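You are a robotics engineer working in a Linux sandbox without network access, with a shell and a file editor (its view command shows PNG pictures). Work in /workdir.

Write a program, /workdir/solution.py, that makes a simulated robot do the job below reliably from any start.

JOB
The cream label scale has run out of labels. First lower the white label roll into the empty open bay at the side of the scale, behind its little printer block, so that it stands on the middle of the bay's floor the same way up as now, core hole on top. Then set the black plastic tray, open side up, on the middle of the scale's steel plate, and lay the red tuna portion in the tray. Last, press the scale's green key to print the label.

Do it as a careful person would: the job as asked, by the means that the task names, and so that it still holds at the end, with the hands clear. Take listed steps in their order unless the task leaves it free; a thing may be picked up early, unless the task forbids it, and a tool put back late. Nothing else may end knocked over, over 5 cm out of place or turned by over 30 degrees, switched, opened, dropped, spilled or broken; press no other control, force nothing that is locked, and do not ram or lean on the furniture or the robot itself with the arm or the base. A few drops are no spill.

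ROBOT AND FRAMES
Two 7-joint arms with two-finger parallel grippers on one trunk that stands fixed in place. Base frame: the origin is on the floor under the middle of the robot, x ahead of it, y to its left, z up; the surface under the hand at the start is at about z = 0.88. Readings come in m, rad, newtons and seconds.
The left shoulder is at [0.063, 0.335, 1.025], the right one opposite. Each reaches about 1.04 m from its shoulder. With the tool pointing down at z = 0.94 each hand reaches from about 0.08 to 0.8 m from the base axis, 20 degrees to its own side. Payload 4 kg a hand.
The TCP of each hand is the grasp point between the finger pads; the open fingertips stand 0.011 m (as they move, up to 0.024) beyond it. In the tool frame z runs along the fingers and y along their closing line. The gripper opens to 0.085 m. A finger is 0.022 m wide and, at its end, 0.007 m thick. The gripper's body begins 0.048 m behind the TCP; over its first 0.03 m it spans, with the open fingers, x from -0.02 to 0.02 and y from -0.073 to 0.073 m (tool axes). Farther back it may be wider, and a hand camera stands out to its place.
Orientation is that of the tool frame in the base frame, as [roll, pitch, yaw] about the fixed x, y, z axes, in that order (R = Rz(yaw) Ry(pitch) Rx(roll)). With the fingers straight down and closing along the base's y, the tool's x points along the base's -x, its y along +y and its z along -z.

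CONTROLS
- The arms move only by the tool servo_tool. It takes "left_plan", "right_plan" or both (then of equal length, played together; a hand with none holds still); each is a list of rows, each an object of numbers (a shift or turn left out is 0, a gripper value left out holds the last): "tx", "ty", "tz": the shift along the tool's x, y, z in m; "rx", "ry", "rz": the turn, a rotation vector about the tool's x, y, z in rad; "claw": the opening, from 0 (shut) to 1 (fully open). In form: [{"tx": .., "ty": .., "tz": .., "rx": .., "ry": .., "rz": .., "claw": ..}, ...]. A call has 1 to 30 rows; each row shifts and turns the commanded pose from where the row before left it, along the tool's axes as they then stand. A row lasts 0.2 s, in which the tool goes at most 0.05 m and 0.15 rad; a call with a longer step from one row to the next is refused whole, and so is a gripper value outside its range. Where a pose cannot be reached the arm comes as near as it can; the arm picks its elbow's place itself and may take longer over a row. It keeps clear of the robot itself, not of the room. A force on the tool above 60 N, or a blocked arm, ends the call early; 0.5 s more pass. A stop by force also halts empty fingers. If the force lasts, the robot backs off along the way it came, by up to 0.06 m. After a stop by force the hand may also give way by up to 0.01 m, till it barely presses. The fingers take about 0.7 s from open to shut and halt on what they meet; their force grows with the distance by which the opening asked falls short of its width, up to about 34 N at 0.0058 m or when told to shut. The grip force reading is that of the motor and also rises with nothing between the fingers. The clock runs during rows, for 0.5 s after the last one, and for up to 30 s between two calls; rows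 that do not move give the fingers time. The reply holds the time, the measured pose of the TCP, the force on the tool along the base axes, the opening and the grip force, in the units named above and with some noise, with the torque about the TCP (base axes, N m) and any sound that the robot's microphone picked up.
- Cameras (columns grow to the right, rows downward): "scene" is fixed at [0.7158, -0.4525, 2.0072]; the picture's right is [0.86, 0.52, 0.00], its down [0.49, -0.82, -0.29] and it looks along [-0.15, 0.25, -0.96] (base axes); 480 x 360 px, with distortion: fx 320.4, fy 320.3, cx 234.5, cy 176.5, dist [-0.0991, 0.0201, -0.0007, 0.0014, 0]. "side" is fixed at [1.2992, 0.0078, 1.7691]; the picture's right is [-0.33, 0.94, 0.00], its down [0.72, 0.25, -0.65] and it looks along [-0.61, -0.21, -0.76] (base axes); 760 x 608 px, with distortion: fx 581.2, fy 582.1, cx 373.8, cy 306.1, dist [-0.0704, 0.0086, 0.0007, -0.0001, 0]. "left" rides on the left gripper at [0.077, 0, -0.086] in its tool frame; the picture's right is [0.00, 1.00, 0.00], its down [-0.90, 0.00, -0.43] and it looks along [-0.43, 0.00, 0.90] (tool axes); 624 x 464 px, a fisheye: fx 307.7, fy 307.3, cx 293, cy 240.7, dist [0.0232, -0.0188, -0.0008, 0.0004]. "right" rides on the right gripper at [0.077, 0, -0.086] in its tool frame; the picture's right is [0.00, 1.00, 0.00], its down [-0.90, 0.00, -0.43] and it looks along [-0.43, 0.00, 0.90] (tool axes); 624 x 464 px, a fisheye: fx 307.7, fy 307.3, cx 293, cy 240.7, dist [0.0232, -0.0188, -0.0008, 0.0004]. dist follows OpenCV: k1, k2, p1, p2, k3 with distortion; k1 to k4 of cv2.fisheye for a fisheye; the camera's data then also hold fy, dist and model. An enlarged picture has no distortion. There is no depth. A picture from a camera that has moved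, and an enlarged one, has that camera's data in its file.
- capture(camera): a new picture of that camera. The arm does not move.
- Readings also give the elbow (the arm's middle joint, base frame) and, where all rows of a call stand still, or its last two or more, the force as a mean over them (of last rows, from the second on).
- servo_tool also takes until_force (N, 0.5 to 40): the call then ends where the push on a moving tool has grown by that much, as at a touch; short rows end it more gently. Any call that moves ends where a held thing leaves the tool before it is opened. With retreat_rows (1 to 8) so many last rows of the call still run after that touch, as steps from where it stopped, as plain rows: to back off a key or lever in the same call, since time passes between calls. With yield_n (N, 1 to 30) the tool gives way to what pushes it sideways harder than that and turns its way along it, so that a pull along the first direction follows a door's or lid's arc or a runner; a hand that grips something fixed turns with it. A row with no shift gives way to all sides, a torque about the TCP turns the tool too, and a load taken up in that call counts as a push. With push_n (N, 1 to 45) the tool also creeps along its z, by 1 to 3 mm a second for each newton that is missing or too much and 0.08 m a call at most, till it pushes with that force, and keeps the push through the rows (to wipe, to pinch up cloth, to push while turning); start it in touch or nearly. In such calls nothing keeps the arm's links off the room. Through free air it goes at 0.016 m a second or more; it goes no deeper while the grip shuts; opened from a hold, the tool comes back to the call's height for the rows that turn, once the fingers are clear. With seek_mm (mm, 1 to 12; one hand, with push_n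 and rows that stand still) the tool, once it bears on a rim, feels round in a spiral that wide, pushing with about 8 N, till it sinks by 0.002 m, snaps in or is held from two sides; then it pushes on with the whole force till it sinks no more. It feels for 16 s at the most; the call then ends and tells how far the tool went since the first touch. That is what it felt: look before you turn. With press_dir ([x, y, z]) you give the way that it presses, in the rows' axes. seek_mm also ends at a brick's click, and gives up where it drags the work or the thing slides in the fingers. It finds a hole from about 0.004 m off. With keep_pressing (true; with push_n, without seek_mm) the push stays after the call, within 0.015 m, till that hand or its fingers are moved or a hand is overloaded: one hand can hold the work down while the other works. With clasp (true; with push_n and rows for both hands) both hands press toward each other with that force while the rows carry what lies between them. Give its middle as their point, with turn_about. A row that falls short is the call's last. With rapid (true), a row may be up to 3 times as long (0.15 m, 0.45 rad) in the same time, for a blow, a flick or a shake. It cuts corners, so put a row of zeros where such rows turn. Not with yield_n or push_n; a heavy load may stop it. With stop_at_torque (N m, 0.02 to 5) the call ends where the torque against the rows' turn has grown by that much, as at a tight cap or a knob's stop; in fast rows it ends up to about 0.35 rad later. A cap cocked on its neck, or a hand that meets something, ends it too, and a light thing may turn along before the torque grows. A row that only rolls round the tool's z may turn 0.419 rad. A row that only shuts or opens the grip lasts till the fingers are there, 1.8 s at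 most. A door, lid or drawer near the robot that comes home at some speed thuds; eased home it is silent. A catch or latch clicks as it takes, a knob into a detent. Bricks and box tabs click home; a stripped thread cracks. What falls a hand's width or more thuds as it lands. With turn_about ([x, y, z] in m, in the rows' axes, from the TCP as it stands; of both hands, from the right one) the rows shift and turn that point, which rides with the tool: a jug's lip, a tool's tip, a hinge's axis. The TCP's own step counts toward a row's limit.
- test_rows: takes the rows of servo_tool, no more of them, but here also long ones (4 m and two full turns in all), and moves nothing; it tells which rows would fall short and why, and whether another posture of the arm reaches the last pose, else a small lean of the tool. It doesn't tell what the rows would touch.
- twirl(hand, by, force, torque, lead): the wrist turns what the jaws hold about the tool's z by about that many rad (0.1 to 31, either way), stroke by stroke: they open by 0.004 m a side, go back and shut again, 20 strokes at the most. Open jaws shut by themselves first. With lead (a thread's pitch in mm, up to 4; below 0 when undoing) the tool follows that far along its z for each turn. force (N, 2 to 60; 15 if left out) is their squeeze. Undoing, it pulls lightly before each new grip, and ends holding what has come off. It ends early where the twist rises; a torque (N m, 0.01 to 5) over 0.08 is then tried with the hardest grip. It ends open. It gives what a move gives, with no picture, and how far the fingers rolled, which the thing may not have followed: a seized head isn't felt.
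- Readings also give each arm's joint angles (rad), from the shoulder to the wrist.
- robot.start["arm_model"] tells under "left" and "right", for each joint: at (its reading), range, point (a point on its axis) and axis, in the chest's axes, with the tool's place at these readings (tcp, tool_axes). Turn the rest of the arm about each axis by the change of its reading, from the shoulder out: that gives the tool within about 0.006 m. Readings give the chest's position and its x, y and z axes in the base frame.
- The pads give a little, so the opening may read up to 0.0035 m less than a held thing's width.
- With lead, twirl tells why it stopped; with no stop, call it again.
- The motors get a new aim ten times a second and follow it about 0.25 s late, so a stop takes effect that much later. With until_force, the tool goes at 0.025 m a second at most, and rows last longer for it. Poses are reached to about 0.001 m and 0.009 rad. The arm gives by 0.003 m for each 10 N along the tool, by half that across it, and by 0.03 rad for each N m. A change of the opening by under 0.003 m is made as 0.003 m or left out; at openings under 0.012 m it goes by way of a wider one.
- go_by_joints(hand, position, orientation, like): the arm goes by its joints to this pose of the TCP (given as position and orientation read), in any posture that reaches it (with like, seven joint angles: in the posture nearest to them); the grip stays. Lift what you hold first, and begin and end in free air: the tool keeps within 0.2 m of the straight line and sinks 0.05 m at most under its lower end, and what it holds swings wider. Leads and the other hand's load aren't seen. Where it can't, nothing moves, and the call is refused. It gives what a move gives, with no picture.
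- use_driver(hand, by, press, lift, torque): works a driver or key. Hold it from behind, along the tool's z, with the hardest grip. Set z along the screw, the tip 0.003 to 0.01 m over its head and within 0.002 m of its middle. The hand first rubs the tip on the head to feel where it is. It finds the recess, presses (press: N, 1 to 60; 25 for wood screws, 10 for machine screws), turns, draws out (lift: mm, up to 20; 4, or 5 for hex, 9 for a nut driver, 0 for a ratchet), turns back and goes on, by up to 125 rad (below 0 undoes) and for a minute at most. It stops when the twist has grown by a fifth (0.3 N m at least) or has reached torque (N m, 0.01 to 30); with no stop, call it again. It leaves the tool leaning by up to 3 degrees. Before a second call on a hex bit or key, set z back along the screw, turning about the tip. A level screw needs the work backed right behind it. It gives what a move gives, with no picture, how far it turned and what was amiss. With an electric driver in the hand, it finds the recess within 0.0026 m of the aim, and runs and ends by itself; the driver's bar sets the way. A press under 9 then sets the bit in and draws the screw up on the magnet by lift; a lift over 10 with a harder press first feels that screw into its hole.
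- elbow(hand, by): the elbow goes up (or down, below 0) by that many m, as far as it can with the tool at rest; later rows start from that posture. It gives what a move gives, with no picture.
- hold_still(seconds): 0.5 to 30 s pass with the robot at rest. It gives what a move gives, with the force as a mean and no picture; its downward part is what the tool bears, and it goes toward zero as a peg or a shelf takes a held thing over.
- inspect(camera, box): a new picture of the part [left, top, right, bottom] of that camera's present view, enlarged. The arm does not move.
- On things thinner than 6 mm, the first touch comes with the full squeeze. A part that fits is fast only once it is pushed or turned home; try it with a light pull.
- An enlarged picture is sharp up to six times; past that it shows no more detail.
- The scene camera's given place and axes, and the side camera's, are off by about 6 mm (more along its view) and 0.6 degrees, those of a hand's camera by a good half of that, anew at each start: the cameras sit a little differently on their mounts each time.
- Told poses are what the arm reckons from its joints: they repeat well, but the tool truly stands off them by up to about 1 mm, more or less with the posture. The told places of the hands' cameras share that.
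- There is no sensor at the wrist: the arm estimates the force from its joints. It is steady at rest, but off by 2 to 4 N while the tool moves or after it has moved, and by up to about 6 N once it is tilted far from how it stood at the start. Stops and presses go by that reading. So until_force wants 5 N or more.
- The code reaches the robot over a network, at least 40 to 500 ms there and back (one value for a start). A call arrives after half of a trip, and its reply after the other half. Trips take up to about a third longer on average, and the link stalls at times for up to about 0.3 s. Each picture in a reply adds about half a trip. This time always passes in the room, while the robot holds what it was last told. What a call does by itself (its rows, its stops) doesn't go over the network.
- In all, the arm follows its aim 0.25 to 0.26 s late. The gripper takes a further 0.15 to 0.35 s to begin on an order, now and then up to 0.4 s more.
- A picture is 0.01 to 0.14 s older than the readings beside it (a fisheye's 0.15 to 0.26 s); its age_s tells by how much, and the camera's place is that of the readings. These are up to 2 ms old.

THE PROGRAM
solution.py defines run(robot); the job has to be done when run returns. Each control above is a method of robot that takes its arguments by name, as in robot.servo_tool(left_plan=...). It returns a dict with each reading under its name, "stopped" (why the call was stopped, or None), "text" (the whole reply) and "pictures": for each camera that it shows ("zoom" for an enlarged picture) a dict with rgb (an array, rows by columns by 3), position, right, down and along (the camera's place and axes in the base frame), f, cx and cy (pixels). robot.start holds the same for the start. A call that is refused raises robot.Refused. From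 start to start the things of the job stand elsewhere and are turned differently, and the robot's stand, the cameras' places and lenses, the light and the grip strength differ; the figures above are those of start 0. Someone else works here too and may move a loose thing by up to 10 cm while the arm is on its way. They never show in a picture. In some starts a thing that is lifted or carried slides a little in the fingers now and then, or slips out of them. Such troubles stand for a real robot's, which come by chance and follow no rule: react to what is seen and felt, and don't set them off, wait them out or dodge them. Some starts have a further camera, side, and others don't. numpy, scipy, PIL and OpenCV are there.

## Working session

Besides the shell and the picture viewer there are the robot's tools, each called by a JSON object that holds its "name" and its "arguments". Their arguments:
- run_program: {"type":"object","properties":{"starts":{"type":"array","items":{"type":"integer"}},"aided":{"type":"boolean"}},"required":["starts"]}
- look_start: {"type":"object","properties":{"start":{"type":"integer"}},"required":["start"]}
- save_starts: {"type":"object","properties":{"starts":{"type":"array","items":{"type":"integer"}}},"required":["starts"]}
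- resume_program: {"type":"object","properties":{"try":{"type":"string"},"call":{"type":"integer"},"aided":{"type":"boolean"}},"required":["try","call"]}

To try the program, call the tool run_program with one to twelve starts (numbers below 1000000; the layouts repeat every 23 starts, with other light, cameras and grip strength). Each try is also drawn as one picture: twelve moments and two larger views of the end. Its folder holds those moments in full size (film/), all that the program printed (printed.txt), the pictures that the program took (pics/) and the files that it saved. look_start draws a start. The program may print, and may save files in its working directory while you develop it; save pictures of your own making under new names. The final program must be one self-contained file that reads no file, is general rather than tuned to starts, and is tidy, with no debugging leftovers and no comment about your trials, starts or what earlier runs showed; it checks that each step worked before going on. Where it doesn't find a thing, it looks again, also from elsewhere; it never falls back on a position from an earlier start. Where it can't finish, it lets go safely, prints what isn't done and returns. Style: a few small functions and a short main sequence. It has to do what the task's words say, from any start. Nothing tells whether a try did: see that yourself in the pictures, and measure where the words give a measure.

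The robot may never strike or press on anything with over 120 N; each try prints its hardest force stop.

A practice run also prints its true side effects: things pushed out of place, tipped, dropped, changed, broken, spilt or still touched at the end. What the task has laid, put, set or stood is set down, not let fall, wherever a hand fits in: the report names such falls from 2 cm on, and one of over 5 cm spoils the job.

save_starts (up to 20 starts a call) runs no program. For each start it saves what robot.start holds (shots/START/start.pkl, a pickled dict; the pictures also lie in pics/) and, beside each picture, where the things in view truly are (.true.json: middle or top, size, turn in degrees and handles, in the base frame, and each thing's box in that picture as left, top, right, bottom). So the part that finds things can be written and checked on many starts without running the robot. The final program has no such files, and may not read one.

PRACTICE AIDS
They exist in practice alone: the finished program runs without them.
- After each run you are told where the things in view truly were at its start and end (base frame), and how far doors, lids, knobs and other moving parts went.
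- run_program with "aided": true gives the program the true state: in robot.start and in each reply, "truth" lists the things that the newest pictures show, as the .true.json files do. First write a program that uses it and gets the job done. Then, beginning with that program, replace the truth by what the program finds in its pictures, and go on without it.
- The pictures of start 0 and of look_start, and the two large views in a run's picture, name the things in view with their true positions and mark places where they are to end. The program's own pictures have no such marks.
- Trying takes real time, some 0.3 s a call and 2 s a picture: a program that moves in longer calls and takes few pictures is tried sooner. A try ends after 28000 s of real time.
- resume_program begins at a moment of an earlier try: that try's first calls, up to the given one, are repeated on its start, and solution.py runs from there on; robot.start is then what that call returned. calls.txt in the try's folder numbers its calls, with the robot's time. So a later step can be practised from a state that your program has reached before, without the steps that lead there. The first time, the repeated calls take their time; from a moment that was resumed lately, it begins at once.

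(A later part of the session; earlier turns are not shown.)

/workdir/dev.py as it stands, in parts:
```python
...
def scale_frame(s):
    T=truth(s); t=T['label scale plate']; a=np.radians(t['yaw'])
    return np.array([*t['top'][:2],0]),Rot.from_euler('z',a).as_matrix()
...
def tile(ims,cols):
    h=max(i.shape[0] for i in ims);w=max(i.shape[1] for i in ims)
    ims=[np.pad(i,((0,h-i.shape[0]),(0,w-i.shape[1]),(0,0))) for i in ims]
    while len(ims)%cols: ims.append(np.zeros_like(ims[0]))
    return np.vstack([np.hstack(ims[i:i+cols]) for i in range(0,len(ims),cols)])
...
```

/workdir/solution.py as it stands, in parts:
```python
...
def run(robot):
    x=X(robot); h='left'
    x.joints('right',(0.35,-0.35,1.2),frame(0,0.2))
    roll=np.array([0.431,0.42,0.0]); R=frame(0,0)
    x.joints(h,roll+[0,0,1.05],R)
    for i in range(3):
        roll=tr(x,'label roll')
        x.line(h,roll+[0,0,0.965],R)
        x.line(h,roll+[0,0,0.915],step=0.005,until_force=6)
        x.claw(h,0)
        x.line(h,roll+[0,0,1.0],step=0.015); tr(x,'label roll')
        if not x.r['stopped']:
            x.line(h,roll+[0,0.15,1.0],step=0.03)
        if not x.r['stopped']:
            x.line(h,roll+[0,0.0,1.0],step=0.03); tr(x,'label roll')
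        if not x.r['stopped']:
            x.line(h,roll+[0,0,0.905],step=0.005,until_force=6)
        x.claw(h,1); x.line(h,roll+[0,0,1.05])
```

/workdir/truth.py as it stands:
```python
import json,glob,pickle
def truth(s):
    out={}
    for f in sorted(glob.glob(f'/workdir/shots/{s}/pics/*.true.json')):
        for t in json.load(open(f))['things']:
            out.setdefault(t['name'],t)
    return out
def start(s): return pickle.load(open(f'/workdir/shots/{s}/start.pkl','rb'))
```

View /workdir/view/mast.png

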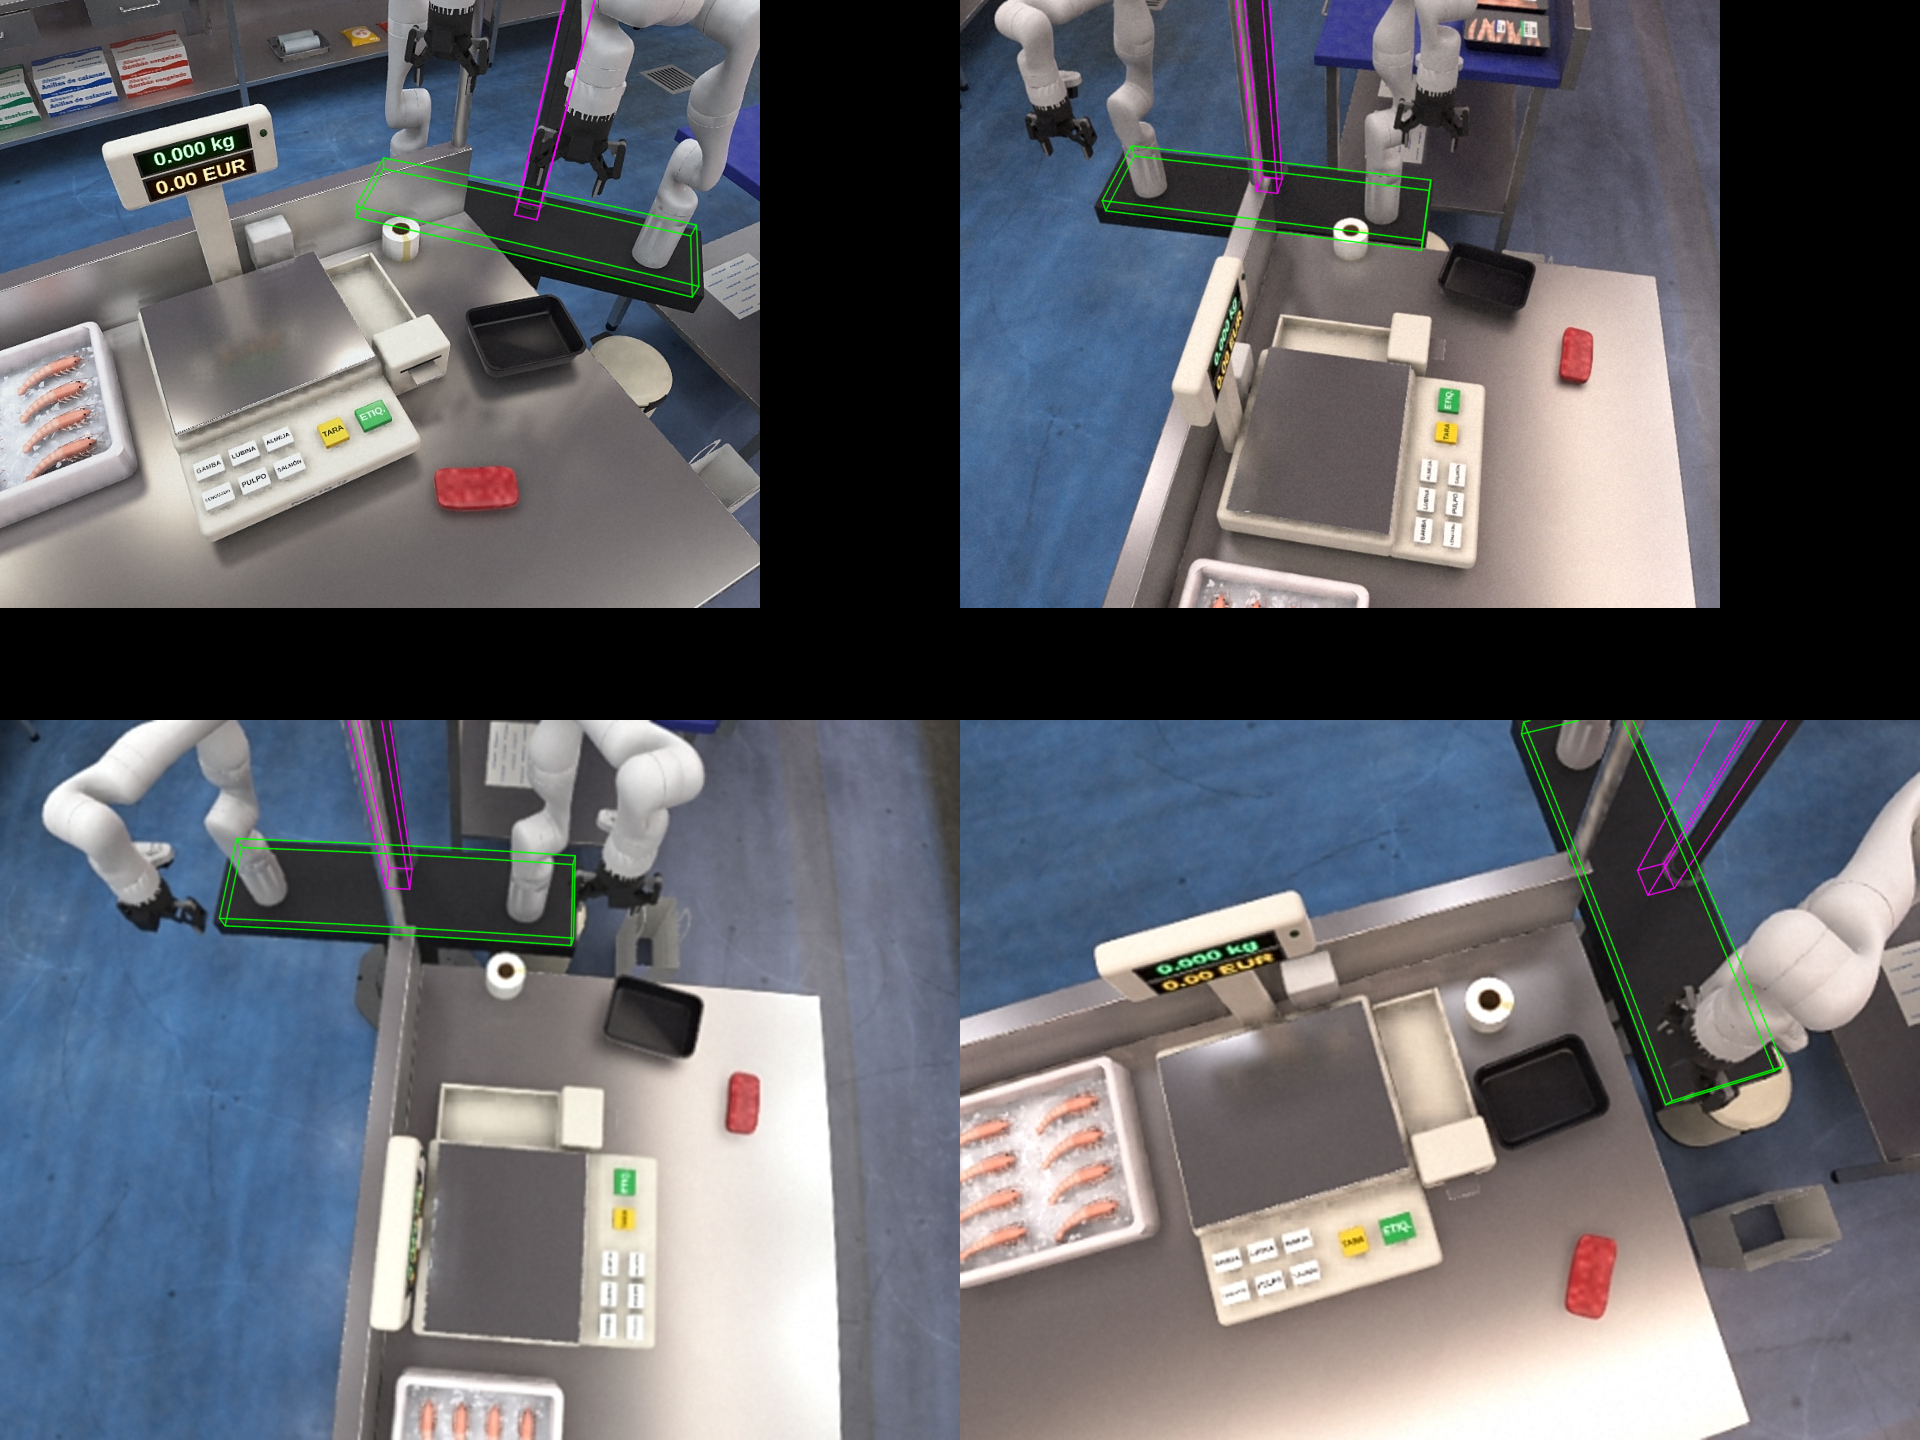

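```bash
mkdir -p /workdir/parts && cd /workdir && cat > parts/a_base.py <<'E'
"""Load the label roll, weigh the tuna in its tray and print the label.

All planning is done in the frame of the scale: its origin is on the floor under the middle of
the steel plate, x points to the side with the bay and y away from the keys.
"""
from collections import namedtuple
from itertools import combinations, product

import cv2
import numpy as np
from scipy.spatial.transform import Rotation

COUNTER, BAY, PLATE, KEY_TOP = 0.88, 0.892, 0.985, 0.953
GREEN_KEY, YELLOW_KEY = (0.125, -0.22), (0.055, -0.22)

# Boxes are given as x from, x to, y from, y to, z from, z to.
KEYS = (-0.165, 0.15, -0.26, -0.18, 0.0, KEY_TOP)
DISPLAY = (-0.135, 0.14, 0.145, 0.195, 1.175, 1.305)
FURNITURE = [
    (-1.5, 0.577, -0.67, 0.215, 0.0, COUNTER),
    (-1.5, 0.577, 0.215, 0.25, 0.0, 1.06),      # backsplash
    (0.535, 0.57, 0.215, 0.25, 0.0, 2.5),       # pole
    (-0.7, -0.24, -0.2, 0.215, 0.0, 1.0),       # prawn crate
    (0.06, 0.14, 0.16, 0.215, 0.0, 1.04),       # socket box
    (-0.03, 0.03, 0.16, 0.19, 0.0, 1.2),        # column of the display
    (-0.175, 0.175, -0.15, 0.15, 0.0, PLATE),
    (-0.175, 0.175, -0.29, -0.15, 0.0, 0.94),   # keypad
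    (0.175, 0.298, -0.17, -0.088, 0.0, PLATE),  # printer
    (0.21, 0.27, -0.2, -0.17, 0.0, 0.935),      # its lip
    (0.175, 0.292, -0.088, 0.143, 0.0, BAY),
    (0.292, 0.299, -0.088, 0.151, 0.0, 0.917),  # walls of the bay
    (0.175, 0.299, 0.143, 0.151, 0.0, 0.917),
    KEYS,
]
TRUNK = [(-0.11, 0.03, -0.05, 0.05, 0.0, 2.5), (-1.0, -0.25, -1.5, 1.5, 0.0, 2.5),
         (-0.12, 0.16, -0.47, 0.47, 0.0, 0.75), (0.01, 0.11, 0.28, 0.38, 0.0, 0.95),
         (0.01, 0.11, -0.38, -0.28, 0.0, 0.95)]
TRAY_FLOOR = 0.003
TRAY_WALLS = [(-0.099, 0.099, 0.064, 0.074, 0.0, 0.045), (-0.099, 0.099, -0.074, -0.064, 0.0, 0.045),
              (0.089, 0.099, -0.074, 0.074, 0.0, 0.045), (-0.099, -0.089, -0.074, 0.074, 0.0, 0.045)]

# half: half length and width; corner: radius of the outline's corners; taper: how much narrower
# the foot is; wide: gap between the fingers around it; slack: how far off its place it may end.
Thing = namedtuple("Thing", "name half corner height taper wide slack")
ROLL = Thing("label roll", (0.04, 0.04), 0.04, 0.06, 0.0, 0.085, 0.009)
TRAY = Thing("tray", (0.099, 0.074), 0.025, 0.045, 0.012, 0.034, 0.015)
TUNA = Thing("tuna", (0.065, 0.033), 0.018, 0.028, 0.0, 0.085, 0.02)
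THINGS = (ROLL, TRAY, TUNA)


class Stuck(Exception):
    """The job cannot be carried on."""


class Retry(Exception):
    """A step did not work and has to begin again with a fresh look."""


# ---------------------------------------------------------------- geometry (4 x 4 poses, stacked)

def spin(axis, angle):
    angle = np.asarray(angle, float)
    out = np.tile(np.eye(4), angle.shape + (1, 1))
    i, j = (axis + 1) % 3, (axis + 2) % 3
    out[..., i, i] = out[..., j, j] = np.cos(angle)
    out[..., j, i], out[..., i, j] = np.sin(angle), -np.sin(angle)
    return out


def pose(x=0.0, y=0.0, z=0.0, yaw=0.0):
    x, y, z, yaw = np.broadcast_arrays(x, y, z, yaw)
    out = spin(2, yaw)
    out[..., :3, 3] = np.stack([x, y, z], -1)
    return out


def rigid(axes, position):
    out = np.eye(4)
    out[:3, :3], out[:3, 3] = axes, position
    return out


def pointing(yaw, tilt):
    """Tool axes with the fingers down, then tilted toward yaw with the hand camera on top."""
    return spin(2, yaw) @ spin(1, -tilt) @ spin(0, np.pi)


def moved(frame, points):
    return points @ np.swapaxes(frame[..., :3, :3], -1, -2) + frame[..., None, :3, 3]


def yaw_of(frame):
    return np.arctan2(frame[..., 1, 0], frame[..., 0, 0])


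def wrap(angle):
    return (angle + np.pi) % (2 * np.pi) - np.pi


def length(vectors):
    return np.linalg.norm(vectors, axis=-1)


def apart(a, b):
    return length(a[..., :3, 3] - b[..., :3, 3])


def along(corners, count):
    """Evenly spaced points on a polyline."""
    corners = np.asarray(corners, float)
    run = np.r_[0, np.cumsum(length(np.diff(corners, axis=0)) + 1e-9)]
    return np.column_stack([np.interp(np.linspace(0, run[-1], count), run, c) for c in corners.T])


def outline(half, corner, count):
    """Points on a rounded rectangle at z = 0, and its outward normals there."""
    half = np.r_[half, 0.0]
    box = along(half * [(1, 1, 0), (-1, 1, 0), (-1, -1, 0), (1, -1, 0), (1, 1, 0)], 2 * count + 1)[1::2]
    core = np.maximum(half - corner, 0)
    inner = np.clip(box, -core, core)
    normals = (box - inner) / length(box - inner)[:, None]
    return inner + corner * normals, normals


def box_distance(points, boxes):
    """Distance from each point to the nearest box, below zero inside."""
    boxes = np.array(boxes, np.float32)
    points = points.astype(np.float32)
    out = [np.maximum(boxes[:, 2 * k] - points[..., k, None], points[..., k, None] - boxes[:, 2 * k + 1])
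           for k in range(3)]
    outside = np.sqrt(sum(np.maximum(o, 0) ** 2 for o in out))
    return (outside + np.minimum(np.maximum(np.maximum(out[0], out[1]), out[2]), 0)).min(-1)


E
cat > parts/b_arm.py <<'E'
# ---------------------------------------------------------------- the arms

UPPER_ARM, FOREARM, HAND = 0.421, 0.314, 0.31
SWIVELS = np.radians([-50, -25, 0, 25, 50])


def fingertip(gap):
    """How far the fingertips stand beyond the TCP."""
    return np.sqrt(0.0571 ** 2 - (gap / 2 - 0.005) ** 2) - 0.032


def hand_balls(gap):
    """Balls that fill the hand: x, y, z in the tool frame, radius, clearance wished for."""
    tip, y = fingertip(gap), gap / 2
    finger = [(0.007, y + 0.0035, tip - 0.004, 0.004, 0.002), (-0.007, y + 0.0035, tip - 0.004, 0.004, 0.002),
              (0, y + 0.005, tip - 0.022, 0.008, 0.004), (0.006, y + 0.025, tip - 0.051, 0.007, 0.005),
              (-0.006, y + 0.025, tip - 0.051, 0.007, 0.005), (0, 0.06, -0.08, 0.014, 0.015),
              (0, 0.018, -0.07, 0.022, 0.015), (0.055, 0.03, -0.15, 0.026, 0.025)]
    middle = [(0.077, 0, -0.09, 0.025, 0.025), (0, 0, -0.105, 0.04, 0.02), (0, 0, -0.155, 0.047, 0.025),
              (0, 0, -0.205, 0.047, 0.035), (0, 0, -0.255, 0.05, 0.04), (0, 0, -HAND, 0.058, 0.045)]
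    return np.vstack([finger, np.array(finger) * [1, -1, 1, 1, 1], middle])


class Arm:
    """Kinematics of one arm, for whole stacks of postures at a time."""

    def __init__(self, start, name):
        model = start["arm_model"][name]
        chest = rigid(np.transpose(start["chest axes"]), start["chest position"])
        axes = np.array(model["axis"]) @ chest[:3, :3].T
        self.name, self.base, self.limits = name, np.eye(4), np.array(model["range"])
        self.axes, self.points = axes / length(axes)[:, None], moved(chest, np.array(model["point"]))
        self.twists = np.zeros((7, 4, 4))
        self.twists[:, :3, :3] = np.cross(np.eye(3), self.axes[:, None])
        self.twists[:, :3, 3] = np.cross(self.points, self.axes)
        self.given = np.array(model["at"])
        self.tool = chest @ rigid(Rotation.from_matrix(np.transpose(model["tool_axes"])).as_matrix(), model["tcp"])
        self.upright, _, upright_axes = self.chain(np.zeros(7))
        self.signs = np.sign(upright_axes.sum(1))
        self.rest = self.signs * [0.9 if name == "left" else -0.9, -0.1, 0, 1.45, 0, 1.7, 0]

    def chain(self, joints):
        """The tool's pose, and a point on each joint's axis with its direction."""
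        frame, points, axes = self.base, [], []
        for k, twist in enumerate(self.twists):
            angle = (joints[..., k] - self.given[k])[..., None, None]
            frame = frame @ (np.eye(4) + np.sin(angle) * twist + (1 - np.cos(angle)) * (twist @ twist))
            points.append(frame[..., :3, :3] @ self.points[k] + frame[..., :3, 3])
            axes.append(frame[..., :3, :3] @ self.axes[k])
        return frame @ self.tool, np.stack(points, -2), np.stack(axes, -2)

    def follow(self, joints, goal, steps=4):
        """Reach a nearby pose with the least joint motion, as the servo does."""
        for _ in range(steps):
            tool, points, axes = self.chain(joints)
            turn = np.cross(tool[..., :3, :3], goal[..., :3, :3], axis=-2).sum(-1) / 2
            error = np.concatenate([goal[..., :3, 3] - tool[..., :3, 3], 0.3 * turn], -1)
            rates = np.concatenate([np.cross(axes, tool[..., None, :3, 3] - points), 0.3 * axes], -1)
            push = np.linalg.solve(np.swapaxes(rates, -1, -2) @ rates + 1e-4 * np.eye(6), error[..., None])
            joints = joints + np.clip((rates @ push)[..., 0], -0.4, 0.4)
        return joints

    def postures(self, goal):
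        """Postures that reach a pose, one for each swivel of the elbow about the shoulder-wrist line."""
        local = (np.linalg.inv(self.base) @ goal)[..., None, :, :]
        line = local[..., :3, 3] - HAND * local[..., :3, 2] - self.points[1]
        far = np.clip(length(line), 0.2, UPPER_ARM + FOREARM - 1e-3)
        bend = np.arccos((far ** 2 - UPPER_ARM ** 2 - FOREARM ** 2) / (2 * UPPER_ARM * FOREARM))
        lean = np.arcsin(FOREARM * np.sin(bend) / far)
        upper = (spin(2, np.arctan2(line[..., 1], line[..., 0])) @ spin(1, np.arccos(line[..., 2] / length(line)))
                 @ spin(2, SWIVELS) @ spin(1, -lean))
        wrist = np.swapaxes(upper @ spin(1, bend), -1, -2) @ local @ self.upright.T
        joints = np.stack([*zyz(upper, 2), bend + 0 * SWIVELS, *zyz(wrist, 0)], -1) * self.signs
        return self.follow(joints, goal[..., None, :, :], 2)

    def balls(self, joints, gap):
        """Centres, radii and wished clearances of the balls that fill the arm and its hand."""
        tool, points, _ = self.chain(joints)
        share = np.linspace(0.3, 1, 6)[:, None]
        upper = points[..., 1:2, :] * (1 - share) + points[..., 3:4, :] * share
        share = np.linspace(0.2, 0.8, 4)[:, None]
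        lower = points[..., 3:4, :] * (1 - share) + points[..., 5:6, :] * share
        hand = hand_balls(gap)
        radii = np.r_[[0.052] * 5, 0.066, [0.048] * 4, hand[:, 3]]
        return np.concatenate([upper, lower, moved(tool, hand[:, :3])], -2), radii, np.r_[[0.05] * 10, hand[:, 4]]

    def freedom(self, joints):
        """1 for a supple posture, 0 at a joint's stop, a straight elbow or a straight wrist."""
        room = np.minimum(joints - self.limits[:, 0], self.limits[:, 1] - joints) / [.6, .4, .6, .3, .6, .15, .5]
        return np.minimum(room.min(-1), np.minimum(joints[..., 3] - 0.15, abs(joints[..., 5]) - 0.1) / 0.5)


def zyz(frame, small):
    """Turns about z, y and z that make up these axes, the one numbered small under a quarter turn."""
    angles = [np.arctan2(frame[..., 1, 2], frame[..., 0, 2]), np.arccos(np.clip(frame[..., 2, 2], -1, 1)),
              np.arctan2(frame[..., 2, 1], -frame[..., 2, 0])]
    flip = abs(angles[small]) > np.pi / 2
    return wrap(angles[0] + np.pi * flip), np.where(flip, -angles[1], angles[1]), wrap(angles[2] + np.pi * flip)


E
cat > parts/c_plan.py <<'E'
# ---------------------------------------------------------------- planning

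HOVER = 0.10        # the hand looks at a thing from this far back along its fingers
LIFT = 0.025        # a carried thing stays this far above what is under it
CELL = 0.005        # of the height map, which spans 2 m about the scale
WAYPOINTS = [(0.44, -0.37), (0.43, -0.125), (0.41, 0.02), (0.17, -0.125)]
SPOTS = [(0.42, 0.02), (0.43, 0.08), (0.44, -0.08), (0.45, -0.2), (0.44, -0.33), (0.33, -0.42)]

# pick and hold: the tool's pose in the frame of a thing, before and after the fingers have closed.
Grasps = namedtuple("Grasps", "pick hold cost")
Leg = namedtuple("Leg", "worth arm joints pick hold route turn end")


def grasps_of(thing):
    found = []
    if thing is ROLL:
        for yaw, tilt in product(np.radians(range(0, 360, 15)), np.radians([0, 15, 25, 32])):
            hold = pose(z=0.043) @ pointing(yaw, tilt)
            found.append((hold, hold, 0.2 * tilt))
    elif thing is TRAY:
        for side, shift, flip, tilt in product(range(4), (-1, 0, 1), (0, np.pi), np.radians([0, 15, 28, 40])):
            run, out = (0.018, 0.0925) if side % 2 else (0.035, 0.0675)
            hold = spin(2, side * np.pi / 2) @ pose(shift * run, out, 0.04) @ spin(0, -0.14) @ pointing(flip, tilt)
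            found.append((hold, hold, 0.2 * tilt + 0.06 * abs(shift) + 0.1 * (side % 2)))
    else:
        for flip, tilt, back, skew in product((0, np.pi), np.radians([0, 15, 27, 36, 45, 55]), (0, 0.012),
                                              (-0.26, 0, 0.26)):
            high = 0.004 + 0.018 * np.cos(tilt) + 0.011 * np.sin(tilt)
            hold = spin(2, flip) @ pose(-back - 0.007 * np.sin(tilt), 0, high) @ pointing(0.0, tilt)
            found.append((spin(2, skew) @ hold, hold, 0.25 * tilt ** 2 + 15 * back + abs(skew)))
    return Grasps(*map(np.array, zip(*found)))


def gap_for(thing, place):
    """How wide the fingers open around a thing; in the tray there is little room beside the tuna."""
    return 0.074 if thing is TUNA and place[2, 3] > PLATE else thing.wide


def boxes_of(thing):
    (x, y), z = thing.half, thing.height
    if thing is TRAY:
        return TRAY_WALLS + [(-x, x, -y, y, 0.0, TRAY_FLOOR)]
    return [(-x, x, -y, y, 0.0, z)]


class Room:
    """What one arm has to keep clear of: the furniture, the robot and the things it does not handle."""

    def __init__(self, places, other, other_joints):
        self.things = [(place, boxes_of(thing)) for thing, place in places.items()]
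        self.solids = [(np.eye(4), FURNITURE + [DISPLAY]), (other.base, TRUNK)] + self.things
        centres, radii, _ = other.balls(other_joints, 0.085)
        self.others = centres[radii > 0.02], radii[radii > 0.02]
        self.heights = np.zeros((400, 400), np.float32)
        for frame, boxes in [(np.eye(4), FURNITURE)] + self.things:
            for x0, x1, y0, y1, _, top in boxes:
                corners = moved(frame, np.array([(x0, y0, top), (x1, y0, top), (x1, y1, top), (x0, y1, top)]))
                cells = np.round((corners[:, 1::-1] + 1) / CELL).astype(np.int32)
                self.heights = np.maximum(self.heights, cv2.fillConvexPoly(0 * self.heights, cells, corners[0, 2]))

    def height(self, points):
        cells = np.clip(np.round((points[..., :2] + 1) / CELL).astype(int), 0, 399)
        return self.heights[cells[..., 0], cells[..., 1]]

    def under(self, thing, frames, margin):
        """The highest top under a thing's outline, widened by a margin."""
        points, normals = outline(thing.half, thing.corner, 32)
        rim = points + normals * np.asarray(margin)[..., None, None]
        return self.height(moved(frames, np.concatenate([rim, 0.7 * rim, 0.3 * rim], -2))).max(-1)

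    def clearance(self, arm, joints, gap):
        """1 where every part of the arm has all the clearance it wishes for, 0 where one touches."""
        centres, radii, wished = arm.balls(joints, gap)
        free = np.min([box_distance(moved(np.linalg.inv(f), centres), boxes) for f, boxes in self.solids], 0)
        big = radii > 0.02
        to_other = (length(centres[..., big, None, :] - self.others[0]) - self.others[1]).min(-1)
        free[..., big] = np.minimum(free[..., big], to_other - 0.02)
        return np.minimum(((free - radii) / wished).min(-1), 1)

    def ease(self, arm, joints, goal, gap):
        """How well these postures serve to hold the tool at goal: 1 at best, not at all below 0."""
        ease = np.minimum(arm.freedom(joints), 1 - apart(arm.chain(joints)[0], goal) / 0.004)
        good = ease > 0
        ease[good] = np.minimum(ease[good], self.clearance(arm, joints[good], gap))
        return ease

    def visit(self, arm, goals, gap):
        """Postures that hover before these poses, and their ease both there and at the poses."""
        hover = goals @ pose(z=-HOVER)
        joints = arm.postures(hover)
        down = arm.follow(joints, goals[..., None, :, :])
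        return joints, np.minimum(self.ease(arm, joints, hover[..., None, :, :], 0.085),
                                  self.ease(arm, down, goals[..., None, :, :], gap))

    def trace(self, arm, joints, path, gaps):
        """The least ease along a path of poses that the servo follows from these postures."""
        least = 1.0
        for k, gap in enumerate(gaps):
            joints = arm.follow(joints, path[:, k])
            least = np.minimum(least, self.ease(arm, joints, path[:, k], gap))
        return least

    def carry(self, thing, route, start, end, turn):
        """Poses of a thing on its way along a route, a little above whatever is under it."""
        x, y = along([start[:2, 3], *route, end[:2, 3]], 24).T
        frames = pose(x, y, 0.0, yaw_of(start) + turn * np.clip(np.linspace(-0.1, 1.4, 24), 0, 1))
        tops = self.under(thing, frames, np.r_[-0.006, 0.004, [0.015] * 20, 0.008, 0.004])
        tops = np.maximum(tops, np.r_[start[2, 3], [COUNTER] * 22, end[2, 3]])
        tops = np.max([tops, np.r_[tops[1:], 0], np.r_[0, tops[:-1]]], 0)
        frames[:, 2, 3] = np.minimum(tops, 1.06) + LIFT
        return frames

    def route(self, thing, start, end):
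        """A short way on which the thing hangs low over its support, and not over the keys."""
        def risk(route):
            way = self.carry(thing, route, start, end, 0.0)[:, :3, 3]
            drop = np.minimum(way[:, 2] - self.height(way), 0.3)
            over_keys = box_distance(way * [1, 1, 0], [KEYS]) < thing.half[0]
            return length(np.diff(way[:, :2], axis=0)).sum() * np.mean(1 + 400 * drop ** 2 + 60 * over_keys)
        routes = [list(r) for n in range(4) for r in combinations(WAYPOINTS, n)]
        return min(routes + [r[::-1] for r in routes if len(r) > 1], key=risk)

    def leg_path(self, thing, leg, start):
        """The tool's poses from the hover before a thing to the hover behind its new place, and the gaps."""
        carried = self.carry(thing, leg.route, start, leg.end, leg.turn) @ leg.hold
        pick, put = start @ leg.pick, leg.end @ leg.hold
        path = np.array([pick @ pose(z=-HOVER), pick, *carried, put, put @ pose(z=-HOVER)])
        return path, [gap_for(thing, start)] * 2 + [gap_for(thing, leg.end)] * (len(path) - 2)

    def best_leg(self, arm, thing, start, ends):
        """The best way for one arm to take a thing from start to one of these ends, or None."""
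        grasps = grasps_of(thing)
        joints, at_start = self.visit(arm, start @ grasps.pick, gap_for(thing, start))
        usable = np.flatnonzero(at_start.max(1) > 0.1)
        if not len(usable):
            return None
        at_end = self.visit(arm, ends @ grasps.hold[usable, None], gap_for(thing, ends[0]))[1].max(-1)
        turns = wrap(yaw_of(ends) - yaw_of(start))
        costs = grasps.cost[usable, None, None] + 0.05 * abs(turns)[:, None] + 0.1 * abs(SWIVELS)
        hopes = np.minimum(at_start[usable, None], at_end[..., None]) - costs
        order = [i for i in np.argsort(-hopes, axis=None)[:80] if hopes.flat[i] + costs.flat[i] > 0.1]
        if not order:
            return None
        route = self.route(thing, start, ends[0])
        legs = [Leg(0.0, arm, joints[usable[g], s], grasps.pick[usable[g]], grasps.hold[usable[g]], route,
                    turns[e], ends[e]) for g, e, s in zip(*np.unravel_index(order, hopes.shape))]
        paths, gaps = zip(*(self.leg_path(thing, leg, start) for leg in legs))
        eases = self.trace(arm, np.array([leg.joints for leg in legs]), np.array(paths), gaps[0])
        worths = np.where(eases > 0.1, eases - costs.flat[order], -np.inf)
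        return legs[worths.argmax()]._replace(worth=worths.max()) if eases.max() > 0.1 else None

    def transit(self, arm, start, goal, gap, rng):
        """The posture to pass through for the clearest move by the joints, or None if there is none."""
        spread = np.linspace(0, 1, 240)[:, None] * [0.7, 0.5, 0.7, 0.5, 0.6, 0.5, 1.0]
        anchors = np.array([(start + goal) / 2, start, goal, np.r_[arm.rest[:6], goal[6]]])[np.arange(240) % 4]
        vias = np.clip(anchors + spread * rng.normal(size=spread.shape), *(arm.limits + [0.1, -0.1]).T)
        ways = np.array([np.vstack([np.linspace(start, via, 14), np.linspace(via, goal, 14)]) for via in vias])
        clear = self.clearance(arm, ways, gap)
        ends = [clear[0, k] + 1.5 * length((ways - ways[:, k, None])[..., :6]) for k in (0, -1)]
        lack = (np.minimum(np.minimum(*ends), 1) - clear).max(1)
        safe = clear.min(1) > min(0.15, clear[0, 0] - 0.05, clear[0, -1] - 0.05)
        travel = (abs(np.diff(ways, axis=1)) @ [1, 1, 0.6, 0.8, 0.3, 0.3, 0.1]).sum(1)
        return vias[np.where(safe, lack + 0.1 * travel, np.inf).argmin()] if safe.any() else None


def worth(leg):
    return leg.worth if leg else -np.inf


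def plan_leg(rooms, thing, start, ends):
    """The next leg: to the goal, or to a free spot on the counter from where it is reached better."""
    def best(begin, finishes):
        return max((room.best_leg(arm, thing, begin, finishes) for arm, room in rooms.items()), key=worth)

    chosen = best(start, ends)
    bar = worth(chosen) + 0.25
    room = next(iter(rooms.values()))
    for (x, y), yaw in product(SPOTS, [0] if thing is ROLL else np.radians([0, 30, 60, 90, 120, 150])):
        spots = pose(x, y, COUNTER, yaw + np.radians(range(0, 360, 15 if thing is ROLL else 180)))
        if bar > 0.65 and (x, y) != SPOTS[0] or worth(chosen) > 0.4 and chosen.end[2, 3] > COUNTER:
            break
        if room.under(thing, spots[0], 0.03) < COUNTER + 0.002:
            onward = worth(best(spots[0], ends))
            first = best(start, spots) if onward > bar else None
            if first and min(first.worth + 0.3, onward) > bar:
                chosen, bar = first, min(first.worth + 0.3, onward)
    return chosen


E
cat > plantest.py <<'E'
import sys,time; sys.path.insert(0,'/workdir')
exec(''.join(open(f'/workdir/parts/{n}.py').read() for n in ['a_base','b_arm','c_plan']))
from dev import truth,start,scale_frame
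NAMES={ROLL:'label roll',TRAY:'food tray',TUNA:'tuna portion'}
def setup(s):
    st=start(s); T=truth(s); o,R=scale_frame(s); B=np.linalg.inv(rigid(R,o))
    arms=[Arm(st,h) for h in('left','right')]
    for a in arms: a.base=B
    pl={t:B@pose(*T[n]['centre'][:2],COUNTER,np.radians(T[n]['yaw'])) for t,n in NAMES.items()}
    return st,arms,pl
def goals(t,pl):
    if t is ROLL: return pose(0.2375,0.014,BAY,np.radians(range(0,360,15)))
    if t is TRAY: return pose(0,0,PLATE,np.array([0,np.pi]))
    return pl[TRAY]@pose(0,0,TRAY_FLOOR,np.array([0,np.pi]))
def desc(l,st):
    P=st@l.pick; z=P[:3,2]
    return f"{l.arm.name[0]} w={l.worth:.2f} tilt={np.degrees(np.arccos(-z[2])):.0f} az={np.degrees(yaw_of(P)):.0f} turn={np.degrees(l.turn):.0f} end=({l.end[0,3]:.2f},{l.end[1,3]:.2f},{np.degrees(yaw_of(l.end)):.0f}) via={[WAYPOINTS.index(r) for r in l.route]} q={l.joints.round(1)}"
if __name__=='__main__':
  rng=np.random.default_rng(0)
  for s in map(int,sys.argv[1:]):
    st,arms,pl=setup(s); print('start',s)
    for t in THINGS:
        for k in range(3):
            t0=time.time()
            rooms={a:Room({u:p for u,p in pl.items() if u is not t},b,b.rest) for a,b in(arms,arms[::-1])}
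            l=plan_leg(rooms,t,pl[t],goals(t,pl))
            if not l: print('  ',t.name,'NONE'); pl[t]=goals(t,pl)[0]; break
            print('  ',t.name[:5],desc(l,pl[t]),f'{time.time()-t0:.1f}s'); pl[t]=l.end
            if l.end[2,3]>COUNTER: break
E
export OMP_NUM_THREADS=1; (python plantest.py 0 1 2 3 4 5 6 7 8 9 10 > /tmp/p1.txt 2>&1 &  python plantest.py 11 12 13 14 15 16 17 18 19 20 21 22 > /tmp/p2.txt 2>&1; wait); cat /tmp/p1.txt /tmp/p2.txt
```

```text
start 0
   label roll NONE
   tray NONE
   tuna NONE
start 1
   label roll NONE
   tray NONE
   tuna NONE
start 2
   label roll NONE
   tray NONE
   tuna NONE
start 3
   label roll NONE
   tray NONE
   tuna NONE
start 4
   label roll NONE
   tray NONE
   tuna NONE
start 5
   label roll NONE
   tray NONE
   tuna NONE
start 6
   label roll NONE
   tray NONE
   tuna NONE
start 7
   label roll NONE
   tray NONE
   tuna NONE
start 8
   label roll NONE
   tray NONE
   tuna NONE
start 9
   label roll NONE
   tray NONE
   tuna NONE
start 10
   label roll NONE
   tray NONE
   tuna NONE
start 11
   label roll NONE
   tray NONE
   tuna NONE
start 12
   label roll NONE
   tray NONE
   tuna NONE
start 13
   label roll NONE
   tray NONE
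   tuna NONE
start 14
   label roll NONE
   tray NONE
   tuna NONE
start 15
   label roll NONE
   tray NONE
   tuna NONE
start 16
   label roll NONE
   tray NONE
   tuna NONE
start 17
   label roll NONE
   tray NONE
   tuna NONE
start 18
   label roll NONE
   tray NONE
   tuna NONE
start 19
   label roll NONE
   tray NONE
   tuna NONE
start 20
   label roll NONE
   tray NONE
   tuna NONE
start 21
   label roll NONE
   tray NONE
   tuna NONE
start 22
   label roll NONE
   tray NONE
   tuna NONE
```

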